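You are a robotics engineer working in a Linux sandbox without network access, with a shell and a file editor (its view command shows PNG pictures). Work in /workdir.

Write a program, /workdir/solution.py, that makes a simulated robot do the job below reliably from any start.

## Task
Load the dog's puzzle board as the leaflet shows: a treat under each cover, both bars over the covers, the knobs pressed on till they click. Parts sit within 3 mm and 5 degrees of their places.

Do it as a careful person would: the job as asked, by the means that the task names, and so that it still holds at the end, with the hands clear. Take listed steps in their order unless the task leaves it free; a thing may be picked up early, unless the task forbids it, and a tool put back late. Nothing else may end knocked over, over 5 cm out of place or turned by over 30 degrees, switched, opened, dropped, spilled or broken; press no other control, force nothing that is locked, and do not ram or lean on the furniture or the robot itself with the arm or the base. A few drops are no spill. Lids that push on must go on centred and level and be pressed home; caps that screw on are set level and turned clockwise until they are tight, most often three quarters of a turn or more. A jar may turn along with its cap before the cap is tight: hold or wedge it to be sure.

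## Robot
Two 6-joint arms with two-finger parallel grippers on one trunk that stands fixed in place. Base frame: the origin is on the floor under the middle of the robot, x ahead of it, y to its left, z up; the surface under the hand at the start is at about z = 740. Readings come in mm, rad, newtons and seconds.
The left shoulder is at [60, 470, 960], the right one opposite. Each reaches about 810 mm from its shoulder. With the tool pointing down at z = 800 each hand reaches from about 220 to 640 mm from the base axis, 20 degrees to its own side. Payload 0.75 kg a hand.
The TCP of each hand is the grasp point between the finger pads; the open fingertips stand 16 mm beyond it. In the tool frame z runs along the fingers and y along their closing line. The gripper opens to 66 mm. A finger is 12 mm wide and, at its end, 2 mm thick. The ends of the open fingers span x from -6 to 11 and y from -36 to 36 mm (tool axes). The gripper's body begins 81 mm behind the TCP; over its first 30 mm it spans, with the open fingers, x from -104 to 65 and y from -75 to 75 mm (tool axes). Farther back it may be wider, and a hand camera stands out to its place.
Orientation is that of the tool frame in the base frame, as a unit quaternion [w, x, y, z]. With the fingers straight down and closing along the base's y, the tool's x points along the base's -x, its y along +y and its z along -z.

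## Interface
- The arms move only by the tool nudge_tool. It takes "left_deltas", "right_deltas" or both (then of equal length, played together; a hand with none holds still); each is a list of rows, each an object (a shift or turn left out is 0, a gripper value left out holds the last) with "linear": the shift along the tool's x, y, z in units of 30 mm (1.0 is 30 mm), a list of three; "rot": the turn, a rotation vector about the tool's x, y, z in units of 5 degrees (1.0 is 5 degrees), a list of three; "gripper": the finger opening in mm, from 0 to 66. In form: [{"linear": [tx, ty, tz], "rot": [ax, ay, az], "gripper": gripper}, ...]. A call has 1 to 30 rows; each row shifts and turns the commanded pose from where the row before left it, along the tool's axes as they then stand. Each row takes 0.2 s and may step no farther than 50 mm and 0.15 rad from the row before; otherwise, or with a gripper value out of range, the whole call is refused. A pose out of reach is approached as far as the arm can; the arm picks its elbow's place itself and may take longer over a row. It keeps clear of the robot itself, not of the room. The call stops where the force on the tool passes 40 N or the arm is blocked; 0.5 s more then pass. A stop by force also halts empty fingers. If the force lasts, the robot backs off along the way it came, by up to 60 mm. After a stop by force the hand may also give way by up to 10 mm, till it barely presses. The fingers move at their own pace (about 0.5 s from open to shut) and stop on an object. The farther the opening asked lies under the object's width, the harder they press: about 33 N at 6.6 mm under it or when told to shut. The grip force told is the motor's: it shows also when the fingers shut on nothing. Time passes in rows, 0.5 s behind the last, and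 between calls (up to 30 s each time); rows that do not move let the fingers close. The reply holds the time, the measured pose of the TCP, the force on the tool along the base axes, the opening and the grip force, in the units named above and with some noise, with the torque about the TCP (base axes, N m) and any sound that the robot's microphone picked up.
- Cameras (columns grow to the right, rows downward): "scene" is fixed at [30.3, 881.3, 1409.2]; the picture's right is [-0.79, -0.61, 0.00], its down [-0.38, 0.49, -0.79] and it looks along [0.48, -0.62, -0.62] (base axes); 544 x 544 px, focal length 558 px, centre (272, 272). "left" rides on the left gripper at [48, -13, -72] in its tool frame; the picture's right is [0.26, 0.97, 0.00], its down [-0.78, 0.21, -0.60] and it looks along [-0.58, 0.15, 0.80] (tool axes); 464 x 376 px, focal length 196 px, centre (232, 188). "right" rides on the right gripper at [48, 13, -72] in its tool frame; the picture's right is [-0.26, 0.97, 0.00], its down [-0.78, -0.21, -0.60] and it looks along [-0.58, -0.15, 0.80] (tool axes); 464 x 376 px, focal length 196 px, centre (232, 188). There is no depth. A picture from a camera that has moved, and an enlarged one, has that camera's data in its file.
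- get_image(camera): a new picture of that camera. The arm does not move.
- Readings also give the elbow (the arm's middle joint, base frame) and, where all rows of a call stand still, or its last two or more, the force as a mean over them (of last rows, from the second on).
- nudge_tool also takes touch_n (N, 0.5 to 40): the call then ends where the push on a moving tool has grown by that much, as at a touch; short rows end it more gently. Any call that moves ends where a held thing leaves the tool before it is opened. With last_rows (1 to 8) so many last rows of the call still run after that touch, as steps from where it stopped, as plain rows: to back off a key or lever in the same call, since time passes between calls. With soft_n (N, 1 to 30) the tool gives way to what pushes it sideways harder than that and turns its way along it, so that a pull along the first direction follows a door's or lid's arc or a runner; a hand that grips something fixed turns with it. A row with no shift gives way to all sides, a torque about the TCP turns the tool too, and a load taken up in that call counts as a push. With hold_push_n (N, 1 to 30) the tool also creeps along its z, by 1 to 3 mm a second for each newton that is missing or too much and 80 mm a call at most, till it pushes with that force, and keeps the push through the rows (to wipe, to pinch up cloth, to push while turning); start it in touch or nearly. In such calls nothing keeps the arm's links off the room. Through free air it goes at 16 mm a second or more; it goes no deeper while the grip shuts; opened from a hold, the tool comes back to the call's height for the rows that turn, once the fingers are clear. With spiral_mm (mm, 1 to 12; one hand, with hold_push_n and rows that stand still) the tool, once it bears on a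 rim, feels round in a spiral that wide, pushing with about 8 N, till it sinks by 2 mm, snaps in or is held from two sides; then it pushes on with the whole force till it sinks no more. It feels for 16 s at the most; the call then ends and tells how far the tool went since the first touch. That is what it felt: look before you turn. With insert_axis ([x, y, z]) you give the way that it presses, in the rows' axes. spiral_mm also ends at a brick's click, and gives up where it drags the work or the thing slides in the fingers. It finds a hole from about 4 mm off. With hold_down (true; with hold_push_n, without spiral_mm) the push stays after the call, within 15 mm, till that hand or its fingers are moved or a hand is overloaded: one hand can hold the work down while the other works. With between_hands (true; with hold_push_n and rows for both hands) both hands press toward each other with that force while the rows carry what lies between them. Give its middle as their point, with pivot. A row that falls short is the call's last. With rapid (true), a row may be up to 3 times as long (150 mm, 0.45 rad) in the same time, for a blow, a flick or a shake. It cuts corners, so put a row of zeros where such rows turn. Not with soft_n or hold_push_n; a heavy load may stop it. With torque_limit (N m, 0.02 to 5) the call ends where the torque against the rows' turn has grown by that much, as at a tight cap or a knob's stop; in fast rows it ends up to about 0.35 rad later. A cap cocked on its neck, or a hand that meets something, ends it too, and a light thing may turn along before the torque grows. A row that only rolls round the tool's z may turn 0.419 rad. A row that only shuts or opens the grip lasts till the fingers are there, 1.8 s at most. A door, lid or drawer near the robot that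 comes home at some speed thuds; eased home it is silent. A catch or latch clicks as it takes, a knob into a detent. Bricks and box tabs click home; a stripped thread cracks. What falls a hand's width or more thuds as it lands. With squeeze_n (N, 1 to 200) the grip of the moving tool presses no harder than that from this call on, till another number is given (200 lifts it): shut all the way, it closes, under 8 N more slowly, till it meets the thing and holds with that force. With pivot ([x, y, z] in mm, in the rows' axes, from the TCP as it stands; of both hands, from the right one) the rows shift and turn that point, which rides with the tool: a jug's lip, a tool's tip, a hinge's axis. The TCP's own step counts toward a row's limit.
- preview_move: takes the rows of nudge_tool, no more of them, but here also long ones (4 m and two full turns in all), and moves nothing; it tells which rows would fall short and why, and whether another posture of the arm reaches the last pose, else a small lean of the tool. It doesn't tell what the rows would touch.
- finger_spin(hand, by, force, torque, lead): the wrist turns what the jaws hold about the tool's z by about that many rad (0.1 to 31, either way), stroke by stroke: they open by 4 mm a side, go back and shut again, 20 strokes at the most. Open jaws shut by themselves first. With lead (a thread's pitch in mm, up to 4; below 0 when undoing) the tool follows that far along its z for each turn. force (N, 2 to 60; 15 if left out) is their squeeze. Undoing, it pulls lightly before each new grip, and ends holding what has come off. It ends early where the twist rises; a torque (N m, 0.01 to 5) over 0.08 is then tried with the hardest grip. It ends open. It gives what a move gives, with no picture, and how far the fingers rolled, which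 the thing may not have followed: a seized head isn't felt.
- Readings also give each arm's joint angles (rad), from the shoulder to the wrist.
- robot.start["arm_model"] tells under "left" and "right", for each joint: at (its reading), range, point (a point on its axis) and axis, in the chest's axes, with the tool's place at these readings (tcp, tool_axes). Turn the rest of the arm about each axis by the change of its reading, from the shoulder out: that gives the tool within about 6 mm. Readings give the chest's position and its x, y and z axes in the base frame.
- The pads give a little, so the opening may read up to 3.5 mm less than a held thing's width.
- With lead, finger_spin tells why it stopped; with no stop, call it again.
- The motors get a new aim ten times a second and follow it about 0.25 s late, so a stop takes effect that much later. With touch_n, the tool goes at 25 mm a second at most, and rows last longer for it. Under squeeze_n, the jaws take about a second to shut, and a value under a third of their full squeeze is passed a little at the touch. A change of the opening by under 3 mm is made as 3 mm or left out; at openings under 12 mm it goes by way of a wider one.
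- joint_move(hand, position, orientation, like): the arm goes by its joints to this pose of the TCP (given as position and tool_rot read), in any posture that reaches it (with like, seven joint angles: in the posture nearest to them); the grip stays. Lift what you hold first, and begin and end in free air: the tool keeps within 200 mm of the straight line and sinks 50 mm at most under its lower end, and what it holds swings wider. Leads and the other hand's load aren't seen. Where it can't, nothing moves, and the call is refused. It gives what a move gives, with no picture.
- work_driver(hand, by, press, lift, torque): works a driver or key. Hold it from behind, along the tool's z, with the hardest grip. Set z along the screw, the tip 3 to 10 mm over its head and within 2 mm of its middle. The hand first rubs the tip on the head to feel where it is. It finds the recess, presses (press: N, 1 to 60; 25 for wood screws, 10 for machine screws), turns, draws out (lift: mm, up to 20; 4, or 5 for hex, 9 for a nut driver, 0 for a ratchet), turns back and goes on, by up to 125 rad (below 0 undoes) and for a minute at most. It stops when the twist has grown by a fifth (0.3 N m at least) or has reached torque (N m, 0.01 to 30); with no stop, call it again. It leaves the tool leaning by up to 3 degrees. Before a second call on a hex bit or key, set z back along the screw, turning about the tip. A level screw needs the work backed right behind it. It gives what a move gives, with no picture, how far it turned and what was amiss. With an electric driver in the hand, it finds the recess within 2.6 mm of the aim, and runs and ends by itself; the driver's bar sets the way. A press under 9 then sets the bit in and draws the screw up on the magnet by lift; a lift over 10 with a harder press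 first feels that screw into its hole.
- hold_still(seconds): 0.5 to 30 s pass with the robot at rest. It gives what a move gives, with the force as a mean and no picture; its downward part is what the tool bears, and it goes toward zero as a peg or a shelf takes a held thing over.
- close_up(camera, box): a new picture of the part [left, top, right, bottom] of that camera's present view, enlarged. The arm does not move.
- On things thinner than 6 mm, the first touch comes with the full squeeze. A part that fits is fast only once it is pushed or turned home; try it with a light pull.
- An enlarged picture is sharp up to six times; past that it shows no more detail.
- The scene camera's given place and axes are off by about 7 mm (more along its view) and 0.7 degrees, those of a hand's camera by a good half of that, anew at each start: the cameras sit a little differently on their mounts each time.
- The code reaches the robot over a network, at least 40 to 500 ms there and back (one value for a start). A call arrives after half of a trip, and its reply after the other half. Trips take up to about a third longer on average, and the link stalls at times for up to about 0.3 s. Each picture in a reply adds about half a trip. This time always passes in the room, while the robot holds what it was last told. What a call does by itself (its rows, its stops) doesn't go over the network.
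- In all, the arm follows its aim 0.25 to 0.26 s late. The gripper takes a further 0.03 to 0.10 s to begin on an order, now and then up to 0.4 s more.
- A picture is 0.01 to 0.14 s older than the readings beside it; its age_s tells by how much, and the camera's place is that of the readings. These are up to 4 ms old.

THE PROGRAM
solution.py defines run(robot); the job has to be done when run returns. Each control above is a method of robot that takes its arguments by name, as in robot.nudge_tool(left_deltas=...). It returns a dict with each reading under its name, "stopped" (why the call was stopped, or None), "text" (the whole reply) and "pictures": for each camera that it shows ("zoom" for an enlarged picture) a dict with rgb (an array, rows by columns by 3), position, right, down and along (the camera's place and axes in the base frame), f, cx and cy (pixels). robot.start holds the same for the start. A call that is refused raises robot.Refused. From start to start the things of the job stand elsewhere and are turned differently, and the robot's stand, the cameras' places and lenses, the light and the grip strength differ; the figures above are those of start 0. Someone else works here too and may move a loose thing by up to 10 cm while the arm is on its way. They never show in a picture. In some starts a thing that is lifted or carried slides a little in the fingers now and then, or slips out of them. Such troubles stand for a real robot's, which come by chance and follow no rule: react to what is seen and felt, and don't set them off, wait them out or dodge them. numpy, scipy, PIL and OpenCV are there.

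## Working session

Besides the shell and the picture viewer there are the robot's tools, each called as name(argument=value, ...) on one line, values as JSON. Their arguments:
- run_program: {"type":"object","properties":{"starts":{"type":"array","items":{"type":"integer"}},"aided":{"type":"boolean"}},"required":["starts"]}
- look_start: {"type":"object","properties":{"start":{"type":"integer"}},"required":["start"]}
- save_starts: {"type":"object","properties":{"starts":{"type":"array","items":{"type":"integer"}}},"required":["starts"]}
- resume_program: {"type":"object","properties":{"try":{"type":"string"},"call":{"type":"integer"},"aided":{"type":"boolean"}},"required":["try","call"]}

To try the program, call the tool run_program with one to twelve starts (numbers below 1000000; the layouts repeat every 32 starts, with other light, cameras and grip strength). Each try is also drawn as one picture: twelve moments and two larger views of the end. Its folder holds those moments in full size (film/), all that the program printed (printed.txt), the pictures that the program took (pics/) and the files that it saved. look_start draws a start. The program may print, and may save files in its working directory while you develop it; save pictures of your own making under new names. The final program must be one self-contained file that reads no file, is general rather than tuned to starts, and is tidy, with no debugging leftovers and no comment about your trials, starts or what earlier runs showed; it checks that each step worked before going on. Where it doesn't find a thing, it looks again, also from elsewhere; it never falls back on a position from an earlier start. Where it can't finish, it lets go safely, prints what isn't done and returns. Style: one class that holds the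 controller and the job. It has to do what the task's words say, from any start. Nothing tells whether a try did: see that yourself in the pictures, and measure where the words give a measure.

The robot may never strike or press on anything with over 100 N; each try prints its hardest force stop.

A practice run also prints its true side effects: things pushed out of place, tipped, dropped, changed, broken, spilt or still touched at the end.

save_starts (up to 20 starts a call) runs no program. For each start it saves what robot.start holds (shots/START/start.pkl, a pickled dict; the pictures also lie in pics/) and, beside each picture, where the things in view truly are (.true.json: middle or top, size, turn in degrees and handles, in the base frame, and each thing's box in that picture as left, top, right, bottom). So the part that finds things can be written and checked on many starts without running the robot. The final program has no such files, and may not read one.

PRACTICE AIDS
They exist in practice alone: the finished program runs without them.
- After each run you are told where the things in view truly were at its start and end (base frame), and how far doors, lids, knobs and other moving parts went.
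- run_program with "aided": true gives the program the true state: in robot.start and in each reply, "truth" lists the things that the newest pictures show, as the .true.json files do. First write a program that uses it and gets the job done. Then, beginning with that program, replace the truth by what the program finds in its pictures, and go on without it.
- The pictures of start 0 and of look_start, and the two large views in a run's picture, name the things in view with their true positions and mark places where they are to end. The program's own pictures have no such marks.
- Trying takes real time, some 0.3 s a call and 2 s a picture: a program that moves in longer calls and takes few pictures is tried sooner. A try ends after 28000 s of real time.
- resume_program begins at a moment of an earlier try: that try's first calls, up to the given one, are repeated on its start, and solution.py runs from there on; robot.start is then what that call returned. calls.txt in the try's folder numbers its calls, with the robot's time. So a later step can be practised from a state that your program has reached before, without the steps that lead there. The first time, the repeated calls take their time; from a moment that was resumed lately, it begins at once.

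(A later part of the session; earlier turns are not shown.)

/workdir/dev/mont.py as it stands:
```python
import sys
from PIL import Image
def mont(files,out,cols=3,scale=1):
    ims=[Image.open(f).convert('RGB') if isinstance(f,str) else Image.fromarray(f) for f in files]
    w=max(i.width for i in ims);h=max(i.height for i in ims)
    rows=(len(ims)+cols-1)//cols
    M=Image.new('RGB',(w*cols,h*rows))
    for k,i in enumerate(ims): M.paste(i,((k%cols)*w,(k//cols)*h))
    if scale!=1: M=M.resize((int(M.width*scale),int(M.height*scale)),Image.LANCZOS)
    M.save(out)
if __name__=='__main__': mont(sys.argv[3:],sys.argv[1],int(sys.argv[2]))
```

```bash
cd /workdir && cat src/c_sight.py src/d_plan.py
```

```text
    # Seeing

    def look(self, arm):
        """Takes a picture with the hand's camera, whose place also tells the joints more finely."""
        picture = self.robot.get_image(camera=arm.hand)['pictures'][arm.hand]
        camera = shift(*picture['position'])
        camera[:3, :3] = Rotation.from_matrix(
            np.array([picture['right'], picture['down'], picture['along']]).T).as_matrix()
        arm.lenses.append(to_twist(inv(arm.shoulder @ forward(arm.q)) @ camera))
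        arm.lens = from_twist(np.median(arm.lenses, 0))
        arm.q = inverse(inv(arm.shoulder) @ camera @ inv(arm.lens))
        view = Record(arm=arm, q=arm.q, gap=arm.gap, lens=arm.lens, focal=picture['f'],
                      centre=np.array([picture['cx'], picture['cy']]) - .5,
                      rgb=cv2.GaussianBlur(np.float32(picture['rgb']), (0, 0), .7))
        self.orient(view)
        return view

    def orient(self, view):
        """Works out where the camera stood and which pixels the fingers leave open."""
        tool = self.tool(view.arm, view.q)
        view.pose = tool @ view.arm.mount @ view.lens
        hidden = np.zeros(view.rgb.shape[:2], np.uint8)
        for side in (-1, 1):
            sections = [carry(tool, finger_section(section, view.gap, side)) for section in FINGER]
            for pair in zip(sections, sections[1:]):
                spots = np.int32(np.clip(pixels(view, np.vstack(pair)), -9999, 9999))
                cv2.fillConvexPoly(hidden, cv2.convexHull(spots), 1)
        margin = 2 * int(view.focal / (90 if view.arm.offsets.any() else 16)) + 1
        view.open = np.pad(1 - cv2.dilate(hidden, np.ones((margin, margin)))[3:-3, 3:-3], 3)

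    def from_above(self, view, height):
        """The picture laid out on the map, for that height, and the cells that it shows."""
        places = np.dstack([CELLS, np.full(CELLS.shape[:2], self.table + height)])
        spots = pixels(view, places)
        steep = unit(view.pose[:3, 3] - places)[..., 2] > .42
        return sampled(view, spots), shown(view, spots) & steep & (CELLS[..., 0] > PLATFORM_FRONT)

    def balance(self, arm, views):
        """Takes the camera's colour cast from the commonest tint before the robot, the table's."""
        middle = (abs(CELLS - [470, 0]) < [230, 520]).all(-1)
        tints = np.vstack([chroma(rgb[known & middle]) for rgb, known in
                           (self.from_above(view, 0) for view in views)])
        tint = np.median(tints, 0)
        for reach in (.3, .15, .08, .05, .05):
            tint = np.median(tints[norm(tints - tint, axis=1) < reach], 0)
        arm.cast = np.float32(tint - TINTS['table'])

    def note_bare(self, view):
        rgb, known = self.from_above(view, 0)
        self.bare |= known & (likeness(rgb, view.arm.cast, 'table') > .5)

    def screens(self, thing):
        """The other things that may stand between a camera and this one."""
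        for part in self.parts:
            if part.seat is not None:
                part.pose = self.board.pose @ part.seat
        for arm in self.arms:
            if arm.held:
                arm.held.pose = self.tool(arm) @ arm.hold
        fitted = [part for part in self.parts if part.seat is not None and part.kind.width > 20]
        others = self.parts + [self.board]
        if thing is self.board:
            others = fitted + [arm.held for arm in self.arms if arm.held]
        return [other for other in others if other is not thing and other.pose is not None]

    def spot(self, view, kind, level=0., spread=(30, 1.5, 1, 30)):
        """Every fit of this kind of thing that the view bears out, standing level above the table."""
        rgb, known = self.from_above(view, level + kind.face)
        signal = np.float32(known * (2 * likeness(rgb, view.arm.cast, kind.colour) - 1))
        long = kind.symmetry == 1
        yaws = np.arange(0, np.pi, 5 * DEGREE) if long else np.arange(0, 2 * np.pi / kind.symmetry, .35)
        if not hasattr(kind, 'stencils'):
            kind.stencils = [stencil(kind, yaw) for yaw in yaws]
        scores = np.array([cv2.filter2D(signal, -1, pattern, borderType=cv2.BORDER_CONSTANT)
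                           for pattern in kind.stencils])
        fits = []
        for _ in range(10):
            k, i, j = np.unravel_index(scores.argmax(), scores.shape)
            if scores[k, i, j] < .8:
                break
            place = shift(*CELLS[i, j], self.table + level)
            tries = [yaws[k], yaws[k] + np.pi] if long else yaws
            spans = COARSE[2 * (kind is TREAT):]
            fits.append(max((track([view], kind, place @ turn(2, yaw), spread, spans) for yaw in tries),
                            key=lambda fit: fit.score))
            taken = np.zeros(known.shape, np.uint8)
            paint(taken, carry(place @ turn(2, yaws[k]), ring(kind.outline, 16, 0) * (1 + .4 * long)), 1)
            scores[:, taken > 0] = 0
        return [fit for fit in fits if fit.score > .7 and fit.share > .5]

    def take_stock(self, views, levels=(0.,)):
        """Gives a pose to each missing part that these views show."""
        for kind in {id(part.kind): part.kind for part in self.parts if part.pose is None}.values():
            fits = [fit for view in views for level in levels
                    for fit in self.spot(view, kind, level + 4 * (kind is TREAT and not level))]
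            for fit in sorted(fits, key=lambda fit: -fit.score - .2 * min(fit.share, 1)):
                missing = [part for part in self.parts if part.kind is kind and part.pose is None]
                if missing and self.plausible(kind, fit.pose):
                    missing[0].pose = fit.pose

    def plausible(self, kind, pose):
        """Whether a new find is not just a piece of something that is known."""
        middle = carry(pose, [0, 0, kind.face / 2])
        for other in self.parts + [self.board]:
            if other.pose is not None:
                inside = carry(inv(other.pose), middle)
                beyond = (other.kind.outline[:, :2] @ inside[:2] - other.kind.outline[:, 2]).max()
                if beyond < 7 and inside[2] < other.kind.face + 3:
                    return False
        return True

    def refit(self, view, thing, spread, least=.7, looks=None):
        """Measures a thing anew, near where it should be; tells whether it is there."""
        screens, best = self.screens(thing), None
        for spans in (FINE, COARSE):
            fit = track([view], looks or thing.kind, thing.pose, spread, spans, screens)
            if best is None or fit.score > best.score:
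                best = fit
            if best.score > .88:
                break
        if best.score > least:
            thing.pose = best.pose
        return best.score > least

    def viewpoint(self, arm, target, bearing, elevation, distance, roll=0.):
        """The tool pose from which the camera sees the target, above the fingers in its picture."""
        lens = arm.lens[:3, 3]
        ray = unit(np.array([-.27, -lens[1] / 150, 1.]))
        pose = pointing(bearing, np.pi / 2 - elevation - np.arcsin(-ray[0])) @ turn(2, roll)
        return shift(*target) @ pose @ shift(*-(lens + distance * ray))

    def sweep(self, arm, twist=0.):
        """Pictures of all the table that lies within this arm's reach."""
        views = []
        for radius, lean, bearings in ((400, -5, (-.25, .4, 1.)), (520, 25, (.85, .35, -.1))):
            for bearing in bearings:
                swing = turn(2, arm.signs[0] * (bearing + twist / 2))
                self.travel(arm, arm.shoulder @ swing @ shift(radius, 0, 20) @ pointing(twist, lean * DEGREE))
                views.append(self.look(arm))
        return views

    def find_board(self, views, spread=(30, 1.5, 1, 30)):
        fits = [fit for view in views for fit in self.spot(view, self.board.kind, spread=spread)]
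        if not fits:
            raise RuntimeError('the board is not to be seen')
        self.board.pose = max(fits, key=lambda fit: fit.score + .05 * fit.share).pose

    def study_board(self, arm, count=8):
        """Views the board from the most varied postures, and fits it in each view."""
        target = carry(self.board.pose, [0, 0, BOARD_TOP])
        bearing = np.arctan2(*(target - arm.shoulder[:3, 3])[1::-1])
        poses = np.array([self.viewpoint(arm, target, bearing + swing, elevation * DEGREE, distance, roll)
                          for swing in (-.9, -.45, 0, .45, .9) for elevation in (42, 55, 70, 85)
                          for distance in (230, 280) for roll in (-1.1, -.5, 0, .5, 1.1)])
        postures = self.joints(arm, poses)
        usable = within_range(postures, .15) & (poses[:, 2, 3] > self.table + 125) & (poses[:, 0, 3] < 580)
        poses, postures = poses[usable], postures[usable] * [2, 1.5, 1, 1.5, 1.5, .7]
        chosen = [norm(postures - postures.mean(0), axis=1).argmin()]
        while len(chosen) < count:
            chosen.append(norm(postures[:, None] - postures[chosen], axis=2).min(1).argmax())
        sightings = []
        for k in chosen[:1] + sorted(chosen[1:], key=lambda k: postures[k, 5]):
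            self.travel(arm, poses[k])
            view = self.look(arm)
            guesses = [fit.pose for fit in self.spot(view, self.board.kind, spread=(30, 15, 4, 30))]
            fits = [track([view], self.board.kind, guess, (30, 30, 5, 5), (20,) + COARSE)
                    for guess in guesses + [self.board.pose]]
            fit = max(fits, key=lambda fit: fit.score)
            if fit.score > .8 and fit.share > .6:
                doubt = inv(fit.info) + np.diag([.3] * 3 + [.001] * 3) ** 2
                sightings.append(Record(view=view, camera=inv(fit.pose) @ view.pose,
                                        weight=inv(np.linalg.cholesky(doubt))))
        return sightings

    def calibrate(self, sightings):
        """Fits joint offsets and camera mounts so that all sightings show one level board."""
        rough = shift(*self.board.pose[:2, 3], self.table) @ turn(2, heading(self.board.pose))
        doubt = np.r_[50, 50, 4, .2, np.tile(np.r_[[.02, .008, .008, .04, .04, .04], [3.5] * 3, [.005] * 5], 2)]

        def misses(values):
            self.board.pose = rough @ shift(*values[:3]) @ turn(2, values[3])
            for arm, own in zip(self.arms, values[4:].reshape(2, -1)):
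                arm.offsets, arm.mount = own[:6], from_twist(own[6:12])
                arm.base = arm.shoulder @ turn(0, own[12]) @ turn(1, own[13])
            return np.array([s.weight @ to_twist(s.camera @ inv(
                self.tool(s.view.arm, s.view.q) @ s.view.arm.mount @ s.view.lens) @ self.board.pose)
                for s in sightings])

        best = least_squares(lambda x: np.r_[misses(x * doubt).ravel(), x], np.zeros(len(doubt)),
                             loss='soft_l1', f_scale=3).x
        agree = norm(misses(best * doubt), axis=1) < 8
        self.table = self.board.pose[2, 3]
        return all(sum(ok for ok, s in zip(agree, sightings) if s.view.arm is arm) >= 6 for arm in self.arms)

    def survey(self):
        """Calibrates the arms on the board and finds the parts."""
        views = []
        for arm in self.arms:
            self.anchor(arm)
            self.grip(arm, 66)
        for arm in self.arms:
            own = self.sweep(arm)
            self.balance(arm, own)
            views += own
        self.find_board(views, (30, 15, 4, 30))
        for _ in range(3):
            sightings = [sighting for arm in self.arms[::-1] for sighting in self.study_board(arm)]
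            if sightings and self.calibrate(sightings):
                break
        else:
            raise RuntimeError('the views of the board do not agree')
        for view in views + [sighting.view for sighting in sightings]:
            self.orient(view)
            self.note_bare(view)
        self.take_stock(views)

    # Planning

    def relief(self, without=None):
        """How high the known things stand on each cell of the map, with a margin."""
        heights = np.float32(CELLS[..., 0] < PLATFORM_FRONT + 6) * np.float32(PLATFORM_TOP - self.table)
        held = [arm.held for arm in self.arms]
        bodies = [carry(thing.pose, body.points) for thing in self.screens(without)
                  if not any(thing is other for other in held) for body in thing.kind.solids]
        for points in sorted(bodies, key=lambda points: points[:, 2].max()):
            paint(heights, points, points[:, 2].max() - self.table + 4)
        return cv2.dilate(heights, np.ones((3, 3)))

    def room(self, without=None):
        """How far each cell is from the nearest one that is not known to be free table."""
        free = self.bare.astype(np.uint8)
        if without:
            paint(free, carry(without.pose, ring(without.kind.outline, 20, 0)), 1)
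        free = cv2.morphologyEx(free, cv2.MORPH_CLOSE, np.ones((4, 4)))
        free[self.relief(without) > 0] = 0
        return CELL * cv2.distanceTransform(np.pad(free, 1), cv2.DIST_L2, 5)[1:-1, 1:-1]

    def clear(self, heights, points):
        return (points[:, 2] - self.table > heights[cell_of(points)]).all()

    def strain(self, arm, poses):
        """How awkward it is to come down to each of these tool poses; infinite out of reach."""
        q = self.joints(arm, poses)
        reached = within_range(q) & within_range(self.joints(arm, raised(poses, 80)), -.07)
        cost = (((1.15 - q[..., 2]).clip(0) / .4) ** 2 + ((.7 - q[..., 4]).clip(0) / .3) ** 2
                + ((q[..., 1] - 1.1).clip(0) / .05) ** 2 + (q[..., 3] / 1.2) ** 2 + (q[..., 5] / 2.4) ** 4)
        return np.where(reached, cost, np.inf)

    @staticmethod
    def fingertips_at(height, yaw, lean):
        """The tool pose whose pads are over the origin and whose lowest tip is at that height."""
        return (shift(0, 0, height + 6.5 * np.cos(lean) + 5.5 * abs(np.sin(lean)))
                @ pointing(yaw, lean) @ shift(*-PAD))

    def vacancies(self, kind):
        taken = [part.seat for part in self.parts if part.kind is kind and part.seat is not None]
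        return [seat for seat in kind.seats if all(apart(seat, other) > 20 for other in taken)]

    def fittings(self, kind):
        """Every pose on the board in which this kind of part is still wanted."""
        return np.array([seat @ turn(2, 2 * np.pi * k / kind.symmetry)
                         for seat in self.vacancies(kind) for k in range(kind.symmetry)])

    def stopovers(self, part):
        """Free places on the table, and how awkward it is to take the part to a seat from each."""
        kind = part.kind
        places = shift(*self.dice.uniform([220, -480], [680, 700], (5000, 2)).T, self.table)
        places = places @ turn(2, self.dice.uniform(-np.pi, np.pi, len(places)))
        edge = dotted(ring(kind.outline, 0, 0), 15)[0]
        room = self.room(part)[cell_of(edge @ places[:, :3, :3].swapaxes(1, 2) + places[:, None, :3, 3])].min(1)
        usable = np.flatnonzero(room > 20)[:500]
        places, costs = places[usable], np.full(len(usable), np.inf)
        grasps = self.fingertips_at(kind.tips, *self.approaches(kind, STEEPEST - 5))
        seats = self.board.pose @ self.fittings(kind)
        for arm in self.arms:
            reach = norm((places - arm.shoulder)[:, :2, 3], axis=1)
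            for grasp in grasps[::1 + len(grasps) // 60]:
                if self.choose_place(arm, part, inv(grasp), seats, 0) is not None:
                    costs = np.minimum(costs, self.strain(arm, places @ grasp) + ((reach - 420) / 50) ** 2)
        return places, costs + (45 / room[usable]) ** 2

    @staticmethod
    def approaches(kind, steepest):
        yaws, leans = np.meshgrid(np.arange(kind.sides) * 2 * np.pi / kind.sides,
                                  np.arange(-20, steepest + 1, 5) * DEGREE)
        return yaws.ravel(), leans.ravel()

    def choose_grasp(self, part, places, extra, steepest):
        """The easiest way to grip the part so that it can be set down at one of these places."""
        kind = part.kind
        yaws, leans = self.approaches(kind, steepest)
        grasps = self.fingertips_at(kind.tips, yaws, leans)
        costs = np.full((len(self.arms), len(grasps), len(places)), np.inf)
        for arm, own in zip(self.arms, costs):
            first = self.strain(arm, part.pose @ grasps) + (leans / .3) ** 2
            first += self.dice.random(len(first)) * part.tries
            able = np.isfinite(first)
            own[able] = first[able, None] + 2 * self.strain(arm, places @ grasps[able, None]) + extra
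        heights = self.relief(part)
        gaps = [(gap, gripper_points(gap)) for gap in (kind.width + 22, kind.width + 10)]
        body = gripper_body(kind)
        for _ in range(400):
            side, k, place = np.unravel_index(costs.argmin(), costs.shape)
            if np.isinf(costs[side, k, place]):
                break
            gap = next((gap for gap, points in gaps
                        if self.clear(heights, carry(part.pose @ grasps[k], points))), None)
            if gap is None:
                costs[:, k] = np.inf
            elif self.clear(heights, carry(raised(places[place], kind.release) @ grasps[k], body)):
                return Record(arm=self.arms[side], grasp=grasps[k], gap=gap, cost=costs[side, k, place])
            else:
                costs[:, k, place] = np.inf
        return None

    def choose_place(self, arm, part, hold, places, extra):
        """The index of the easiest of these places for a part held like that, or None."""
        goals = raised(places, part.kind.release) @ inv(hold)
        costs = 2 * self.strain(arm, goals) + extra
        if np.isinf(costs).all():
            return None
        heights, body = self.relief(part), gripper_body(part.kind)
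        return next((k for k in np.argsort(costs)[:np.isfinite(costs).sum()]
                     if self.clear(heights, carry(goals[k], body))), None)

    def remoteness(self, thing, middles, facings):
        """How far the board's seats, or a bar's middle, lie beyond easy reach."""
        shoulders = np.array([flat(arm.shoulder)[0] for arm in self.arms])
        if thing is not self.board:
            return (abs(np.subtract.outer(middles, shoulders)).min(-1) - 480).clip(0)
        seats = np.multiply.outer(np.array(WELLS + POSTS) @ [1, 1j], facings) + middles
        return norm((abs(np.subtract.outer(seats, shoulders)) - 590).clip(0), axis=(0, -1)) / 2

    def choose_drag(self, thing, holes, tips):
        """The pull by one of the holes that, with another to follow, leaves the thing nearest."""
        room, heights, points = self.room(thing), self.relief(thing), gripper_points(0)
        holes = np.array(holes) @ [1, 1j]
        now = self.remoteness(thing, *flat(thing.pose))
        first = slides(thing.kind, holes, *np.atleast_1d(*flat(thing.pose)), room)
        costs = self.remoteness(thing, first.middle, first.facing) + abs(first.way) / 40
        tried = self.dice.permutation(np.argsort(costs)[:600])[:120]
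        second = slides(thing.kind, holes, first.middle[tried], first.facing[tried], room)
        np.minimum.at(costs, tried[second.origin], self.remoteness(thing, second.middle, second.facing) + 10
                      + (abs(first.way[tried[second.origin]]) + abs(second.way)) / 40)
        leans = np.arange(0, 46, 5) * DEGREE
        for k in np.argsort(costs)[:(costs < now - 18).sum()]:
            start = carry(thing.pose, [first.hole[k].real, first.hole[k].imag, 0])
            way = np.array([first.way[k].real, first.way[k].imag, 0])
            for arm in sorted(self.arms, key=lambda arm: norm(start - arm.shoulder[:3, 3])):
                yaw = np.arctan2(*(start - arm.shoulder[:3, 3])[1::-1])
                tools = shift(*start) @ self.fingertips_at(tips, yaw, leans)
                efforts = self.strain(arm, tools) + self.strain(arm, shift(*way) @ tools) + (leans / .3) ** 2
                tool = tools[efforts.argmin()]
                if np.isfinite(efforts.min()) and all(
                        self.clear(heights, carry(shift(*way * share) @ tool, points))
                        for share in np.linspace(0, 1, 12)):
                    return Record(arm=arm, grasp=inv(thing.pose) @ tool, way=way)
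        return None
```

```bash
cd /workdir && cat src/e_job.py dev/tail_job.py dev/replay.py dev/show.py
```

```text
    # The job

    def approach(self, arm, thing, grasp, gap, above):
        """Comes down to a thing in two stages, measuring it at each, and ends at the grasp."""
        self.travel(arm, raised(thing.pose @ grasp, above + 45))
        self.grip(arm, gap)
        for height in (above + 45, above):
            if height == above:
                self.glide(arm, [raised(thing.pose @ grasp, above)], 12)
            view, before = self.look(arm), thing.pose
            self.note_bare(view)
            if not self.refit(view, thing, (10, 2, 1, 10)):
                self.miss(thing, view)
            if apart(before, thing.pose) > 12:
                raise RuntimeError(f'the {thing.name} has moved')
        goal = thing.pose @ grasp
        self.settle(arm, raised(goal, above - 3), within=3)
        if not self.descend(arm, goal, PAD):
            self.rise(arm, 40)
            raise RuntimeError(f'the fingers were held up at the {thing.name}')

    def miss(self, thing, view):
        if thing is self.board:
            self.find_board([view])
        else:
            thing.pose = None
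            self.take_stock([view])
        raise RuntimeError(f'the {thing.name} is not where it was')

    @staticmethod
    def holds(arm, kind):
        return kind.width - 5 < arm.gap < kind.width + 3

    def drag(self, thing, holes, tips, slack):
        """Draws a thing nearer with the shut fingertips in a hole; tells whether there was a way."""
        pull = self.choose_drag(thing, holes, tips)
        if pull is None:
            return False
        arm = pull.arm
        self.approach(arm, thing, pull.grasp, 0, thing.kind.face - tips + 10)
        self.glide(arm, [shift(*pull.way + slack * unit(pull.way)) @ thing.pose @ pull.grasp], 5)
        self.relax(arm)
        self.rise(arm, 70)
        return True

    def fetch(self, parts):
        """Picks up the handiest of these parts, for its seat or else for a nearer place."""
        plans = [(self.choose_grasp(part, self.board.pose @ self.fittings(part.kind), 0, STEEPEST), part)
                 for part in parts]
        if not any(plan for plan, _ in plans):
            plans = [(self.choose_grasp(part, *self.stopovers(part), 55), part) for part in parts]
        plans = [(plan, part) for plan, part in plans if plan]
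        if not plans:
            if any(self.drag(part, BAR_HOLES, 4, 4) for part in parts if part.kind is BAR):
                return
            raise RuntimeError(f'there is no way to grip the {parts[0].name}')
        plan, part = min(plans, key=lambda pair: pair[0].cost)
        part.tries += 1
        arm, kind = plan.arm, part.kind
        self.approach(arm, part, plan.grasp, plan.gap, kind.height - kind.tips + 10)
        self.grip(arm, 0, kind.squeeze)
        if not self.holds(arm, kind):
            self.grip(arm, plan.gap)
            raise RuntimeError(f'the {part.name} was not gripped')
        arm.held, arm.hold = part, inv(self.tool(arm)) @ part.pose
        self.rise(arm, 50)
        self.gauge(arm, self.look(arm))

    def gauge(self, arm, view, least=.7):
        """Measures how the part lies in the fingers; tells whether it was seen there."""
        part = arm.held
        if part.kind is TREAT:
            seen = self.refit(view, part, (.5, .5, 1, 1), .8)
        else:
            seen = self.refit(view, part, (3, 3, 5, 6), least)
        arm.hold = inv(self.tool(arm)) @ part.pose
        if part.kind is TREAT:
            arm.hold[1, 3] = 0
        return seen

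    def deliver(self, arm):
        """Fits what the arm holds, or sets it down where it can be gripped better."""
        part = arm.held
        seats = self.fittings(part.kind)
        k = self.choose_place(arm, part, arm.hold, self.board.pose @ seats, 0)
        if k is not None and tilt(arm.hold) > np.pi - (STEEPEST + 4) * DEGREE:
            return self.fit(arm, seats[k])
        places, costs = self.stopovers(part)
        k = self.choose_place(arm, part, arm.hold, places, costs)
        if k is None:
            raise RuntimeError(f'there is no place for the {part.name}')
        goal = places[k] @ inv(arm.hold)
        self.travel(arm, raised(goal, 15))
        self.descend(arm, raised(goal, -2), arm.hold[:3, 3])
        self.let_go(arm)
        self.refit(self.look(arm), part, (5, 2, 1, 6))

    def let_go(self, arm):
        part = arm.held
        part.pose, arm.held = self.tool(arm) @ arm.hold, None
        self.relax(arm)
        self.grip(arm, part.kind.width + part.kind.spare)
        self.rise(arm, 55)

    def fit(self, arm, seat):
        """Lines the part up over its seat by sight, lowers it, lets go and sees that it sits."""
        part, kind = arm.held, arm.held.kind

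        def over(height):
            return raised(self.board.pose @ seat, height) @ inv(arm.hold)

        def measure(least):
            view = self.look(arm)
            self.gauge(arm, view, least)
            if not self.refit(view, self.board, (8, 2, .7, 3)):
                self.miss(self.board, view)
            return view

        def height():
            return (self.tool(arm) @ arm.hold - self.board.pose @ seat)[2, 3]

        self.travel(arm, over(kind.entry + 40))
        view = measure(.7)
        if kind is TREAT and self.notice_treats(view):
            return
        self.glide(arm, [over(kind.entry + 15)], 10)
        measure(.9)
        point = arm.hold[:3, 3]
        self.descend(arm, over(kind.entry + 4), point)
        self.settle(arm, over(max(height(), kind.entry + 4)), point, .6 if kind is BAR else 1.1)
        self.descend(arm, over(kind.release), point, 0 if kind is TREAT else kind.entry)
        self.look(arm)
        if kind is KNOB:
            self.press(arm, over(0))
        elif height() > kind.release + 3:
            self.rise(arm, kind.entry + 20)
            raise RuntimeError(f'the {part.name} did not go in')
        if kind is TREAT:
            self.settle(arm, over(height()), point, 1.2)
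        self.let_go(arm)
        self.inspect(self.look(arm), part, seat)

    def press(self, arm, goal):
        for _ in range(10):
            now = self.tool(arm)
            text = self.trim(arm, raised(now, -4), arm.hold[:3, 3])
            if 'click' in text:
                break

    def count(self, part, seat):
        part.seat = seat
        self.board.kind = board_kind([other.kind for other in self.parts if other.seat is not None])

    def inspect(self, view, part, seat):
        """Counts the part as fitted if the view shows it in its seat."""
        if part.kind is TREAT:
            self.refit(view, self.board, (8, 2, .7, 3))
            part.pose = None
            if not self.notice_treats(view):
                raise RuntimeError('the treat is not to be seen in its well')
            return
        self.count(part, seat)
        self.refit(view, self.board, (8, 2, .7, 3))
        self.count(part, None)
        part.pose = self.board.pose @ seat
        if not self.refit(view, part, (5, 4, 6, 8), looks=part.kind.seated):
            self.miss(part, view)
        off = to_twist(inv(self.board.pose @ seat) @ part.pose)
        if norm(off[:2]) > 3 or off[2] > 3 or norm(off[3:5]) > 4 * DEGREE:
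            raise RuntimeError(f'the {part.name} does not sit right')
        self.count(part, seat)

    def notice_treats(self, view):
        """Counts the treats that the view shows in wells taken for empty; tells whether there were any."""
        held = [arm.held for arm in self.arms if arm.held]
        loose = [part for part in self.parts if part.kind is TREAT and part.seat is None
                 and not any(part is other for other in held)]
        fits = [(seat, track([view], TREAT.seated, self.board.pose @ seat, (4, 2, 1, 20), COARSE[2:], held))
                for seat in self.vacancies(TREAT) if norm((self.board.pose @ seat - view.pose)[:3, 3]) < 220]
        filled = [seat for seat, fit in fits if fit.score > .8 and fit.share > .72]
        for seat, part in zip(filled, sorted(loose, key=lambda part: part.pose is not None)):
            part.seat, part.pose = seat, self.board.pose @ seat
        return bool(filled and loose)

    def search(self):
        for arm in self.arms:
            views = self.sweep(arm, self.dice.uniform(-.5, .5))
            self.take_stock(views, (0, BOARD_TOP))

    def step(self, stage):
        """Does the next thing for the parts of this stage."""
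        for arm in self.arms:
            if arm.held and not self.holds(arm, arm.held.kind):
                lost, arm.held = arm.held, None
                self.miss(lost, self.look(arm))
            if arm.held:
                return self.deliver(arm)
        found = [part for part in stage if part.pose is not None]
        if not found:
            return self.search()
        self.fetch(found)

    def draw_board(self):
        for _ in range(6):
            before = self.board.pose
            if not self.drag(self.board, WELLS, 20, 18):
                return
            arm = next(arm for arm in self.arms if not arm.parked)
            self.travel(arm, raised(self.tool(arm), 90))
            view = self.look(arm)
            self.find_board([view])
            self.note_bare(view)

    def work(self):
        self.survey()
        self.draw_board()
        for first, last in ((0, 6), (6, 12), (12, 14), (14, 16)):
            steps = 3 * (last - first) + 8
            while stage := [part for part in self.parts[first:last] if part.seat is None]:
                steps -= 1
                if steps < 0:
                    return
                try:
                    self.step(stage)
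                except RuntimeError as setback:
                    print(setback)
        for arm in self.arms:
            self.park(arm)


import pickle, time, traceback
LOG=open('log.txt','w')
def log(*a): print(*a,file=LOG,flush=True)
_track=track
def dg(t): return np.r_[t[:3],t[3:]/DEGREE]
class Dev(PuzzleLoader):
    views=[]; n=0; marks=[]
    def call(self,control,**k):
        self.n+=1; r=super().call(control,**k)
        if r['stopped'] or 'click' in r['text'] or 'thud' in r['text'] or 'short' in r['text']: log(f'   [{self.n}] TEXT',r['stopped'],'|',' '.join(l for l in r['text'].split('\n') if not l.startswith(('left_','right_','chest','t:')))[:400])
        return r
    def look(self,arm):
        self.n+=1; v=super().look(arm); v.n=self.n
        self.views.append(dict(n=self.n,hand=arm.hand,q=v.q,gap=v.gap,focal=v.focal,centre=v.centre,lens=v.lens,t=self.reply['t'],fits=[],
            things=[(p.name,p.pose,p.seat) for p in [self.board]+self.parts])); return v
    def calibrate(self,sightings):
        ok=super().calibrate(sightings)
        log('calib',ok,len(sightings),self.table,np.array([norm(s.weight@to_twist(s.camera@inv(self.tool(s.view.arm,s.view.q)@s.view.arm.mount@s.view.lens)@self.board.pose)) for s in sightings]))
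        return ok
    def survey(self):
        super().survey()
        for p in [self.board]+self.parts: log(p.name,None if p.pose is None else (p.pose[:3,3],round(heading(p.pose)/DEGREE,1)))
    def refit(self,view,thing,spread,*more,**kw):
        global track
        fits=[]
        def spy(*a,**k): fits.append(_track(*a,**k)); fits[-1].guess=a[2]; return fits[-1]
        track=spy
        try: ok=super().refit(view,thing,spread,*more,**kw)
        finally: track=_track
        f=max(fits,key=lambda f:f.score); keep=thing.pose
        self.views[-1]['fits'].append(([p is thing for p in [self.board]+self.parts].index(True),f.guess,f.pose,spread,[(p.name,p.pose) for p in self.screens(thing)]))
        thing.pose=keep
        log(f'   [{view.n}] refit {thing.name} {ok} score {f.score:.2f} share {f.share:.2f} n{len(fits)} moved',dg(to_twist(inv(f.guess)@f.pose)),f'z {f.pose[2,3]-self.table:.1f}')
        return ok
    def trim(self,arm,goal,point,pace=4.):
        e=lambda: np.r_[carry(goal,point)-carry(self.tool(arm),point),to_twist(goal@inv(self.tool(arm)))[3:]/DEGREE]
        a,q,aim=e(),arm.q,arm.aim; r=super().trim(arm,goal,point,pace)
        log(f'      [{self.n}] trim',a,'->',e(),'dq',(arm.q-q)*1e3,'daim',(arm.aim-aim)*1e3,'F',arm.force.round()); return r
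    def glide(self,arm,goals,pace=25.):
        super().glide(arm,goals,pace)
        log(f'      [{self.n}] glide {arm.hand} miss',goals[-1][:3,3]-self.tool(arm)[:3,3],'q',arm.q,'dq',(self.joints(arm,goals[-1])-arm.q)*1e3,'way',arm.way)
    def grip(self,arm,gap,squeeze=200):
        b=self.tool(arm); super().grip(arm,gap,squeeze); log(f'      [{self.n}] grip {gap} -> {arm.gap}',self.reply[arm.hand+'_finger_force'],'moved',self.tool(arm)[:3,3]-b[:3,3])
    def approach(self,arm,thing,grasp,gap,above):
        log(f'[{self.n}] APPROACH {thing.name} {arm.hand} at',thing.pose[:3,3],f'{heading(thing.pose)/DEGREE:.0f} lean {180-tilt(grasp)/DEGREE:.0f} gap {gap} t {self.reply["t"]}')
        super().approach(arm,thing,grasp,gap,above); log('   arrived',dg(to_twist(inv(thing.pose@grasp)@self.tool(arm))))
    def fit(self,arm,seat):
        log(f'[{self.n}] FIT {arm.held.name} {arm.hand}',seat[:3,3],f'lean {180-tilt(arm.hold)/DEGREE:.0f}'); self.seat_now=seat; self.part_now=arm.held
        super().fit(arm,seat)
    def inspect(self,view,part,seat):
        try: super().inspect(view,part,seat)
        finally:
            if part.pose is not None and part.kind is not TREAT: log('   RESULT',part.name,dg(to_twist(inv(self.board.pose@seat)@part.pose)))
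    def notice_treats(self,view):
        global track
        def spy(*a,**k):
            f=_track(*a,**k)
            if f.score>.5: log(f'   [{view.n}] WELL',(inv(self.board.pose)@a[2])[:2,3],f'score {f.score:.2f} share {f.share:.2f}',dg(to_twist(inv(a[2])@f.pose)))
            return f
        track=spy
        try: return super().notice_treats(view)
        finally: track=_track
    def choose_drag(self,thing,holes,tips):
        p=super().choose_drag(thing,holes,tips); log('DRAG',thing.name,thing.pose[:3,3],round(heading(thing.pose)/DEGREE),self.remoteness(thing,*flat(thing.pose)),p and (p.grasp[:2,3],p.way)); return p
    def step(self,stage):
        self.marks.append((self.n,pickle.dumps(self.state())))
        try: super().step(stage)
        except RuntimeError as e: log(f'[{self.n}] SETBACK',e); raise
    def state(self):
        P=[self.board]+self.parts
        return dict(arms=[{**vars(a),'held':a.held and [p is a.held for p in P].index(True)} for a in self.arms],table=self.table,bare=np.packbits(self.bare),things=[{k:v for k,v in vars(p).items() if k!='kind'} for p in P])
    def restore(self,S):
        P=[self.board]+self.parts
        for p,t in zip(P,S['things']): vars(p).update(t)
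        for a,o in zip(self.arms,S['arms']): vars(a).update(o); a.held=a.held and P[a.held]
        self.table=S['table']; self.bare=np.unpackbits(S['bare'])[:self.bare.size].reshape(self.bare.shape)>0
        self.board.kind=board_kind([o.kind for o in self.parts if o.seat is not None])
RESUME=None
def run(robot):
    np.set_printoptions(precision=1,suppress=True,linewidth=250,floatmode='fixed')
    d=Dev(robot); t=time.process_time()
    if RESUME:
        import base64,zlib
        d.n,S=pickle.loads(zlib.decompress(base64.b64decode(RESUME))); d.restore(pickle.loads(S)); d.survey=d.draw_board=lambda:None
    try: d.work()
    except Exception as e: print('ERR',traceback.format_exc()[-900:]); log('ERR',e)
    print('cpu',round(time.process_time()-t),'t',d.reply['t'],'fitted',sum(p.seat is not None for p in d.parts))
    pickle.dump(dict(views=d.views,marks=d.marks,state=d.state()),open('log.pkl','wb'))
import sys,pickle,glob,json; sys.path.insert(0,'dev'); sys.path.insert(0,'.')
from mont import mont
from PIL import Image
exec(compile(''.join(open(f).read() for f in sorted(glob.glob('src/*.py'))),'core','exec'))
np.set_printoptions(precision=2,suppress=True,linewidth=200)
class Fake:
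    Refused=ValueError
    def __init__(s): s.start=pickle.load(open('shots/0/start.pkl','rb'))
def rundir(run): return glob.glob(f'runs/{run}*')[0] if not run.startswith('runs') else run
def restore(run):
    run=f'runs/{run}'; L=pickle.load(open(f'{run}/log.pkl','rb')); d=PuzzleLoader(Fake()); S=L['state']; d.run=run
    P=[d.board]+d.parts
    for p,t in zip(P,S['things']): vars(p).update(t)
    for a,o in zip(d.arms,S['arms']): vars(a).update(o); a.held=None
    d.table=S['table']; d.bare=np.unpackbits(S['bare'])[:d.bare.size].reshape(d.bare.shape)>0
    d.V={o['n']:o for o in L['views']}
    files=sorted((f for f in glob.glob(f'{run}/pics/*.png') if '/000_' not in f),key=lambda f:int(f.split('/')[-1].split('_')[0]))
    for o,f in zip(L['views'][::-1],files[::-1]): o['file']=f
    return d,L
def getview(d,n):
    o=d.V[n]; rgb=np.array(Image.open(o['file']).convert('RGB'))
    v=Record(**o,raw=rgb,rgb=cv2.GaussianBlur(np.float32(rgb),(0,0),.7),arm=d.arms[o['hand']=='right']); d.orient(v)
    for p,t in zip([d.board]+d.parts,o['things']): p.pose,p.seat=t[1],t[2]
    d.board.kind=board_kind([p.kind for p in d.parts if p.seat is not None])
    return v
KINDS={'treat':TREAT,'bar':BAR,'knob':KNOB,**COVERS}
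def scr(d,lst): return [Record(pose=p,kind=d.board.kind if n=='board' else KINDS[n]) for n,p in lst]
def overlay(v,kind=None,pose=None,screens=(),scale=1,im=None):
    if im is None:
        im=v.raw.copy(); im[cv2.morphologyEx(v.open,cv2.MORPH_GRADIENT,np.ones((2,2)))>0]=(255,255,0)
        im=cv2.resize(im,None,fx=scale,fy=scale,interpolation=cv2.INTER_CUBIC)
    if kind is not None:
        E=edges(v,kind,pose,1.5,screens)
        for e,u in zip(E,(pixels(v,carry(pose,E[:,:3]))+.5)*scale-.5):
            cv2.circle(im,(int(u[0]*16),int(u[1]*16)),14,(0,255,255) if e[8] and abs(e[6])<.5+.8*e[7] else (255,0,255),-1,cv2.LINE_AA,4)
    return im
def fitpic(d,n,scale=2,crop=None):
    v=getview(d,n); im=overlay(v,scale=scale); P=[d.board]+d.parts
    for k,g,p,sp,sc in v.fits: im=overlay(v,P[k].kind,p,scr(d,sc),scale,im)
    if crop:
        k,g,p,sp,sc=next((f for f in v.fits if f[0]),v.fits[0]); c=np.int32(pixels(v,carry(p,[0,0,8]))*scale); h=crop*scale//2
        c=np.clip(c,h,np.array(im.shape[1::-1])-h); im=im[c[1]-h:c[1]+h,c[0]-h:c[0]+h].copy()
    cv2.putText(im,str(n),(4,16),0,.55,(255,255,255),2); return im
exec(open('dev/replay.py').read())
# usage: show.py run scale crop cols n...
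d,L=restore(sys.argv[1]); sc,crop,cols=map(int,sys.argv[2:5])
mont([fitpic(d,int(n),sc,crop) for n in sys.argv[5:]],'tmp/a.png',cols)
```

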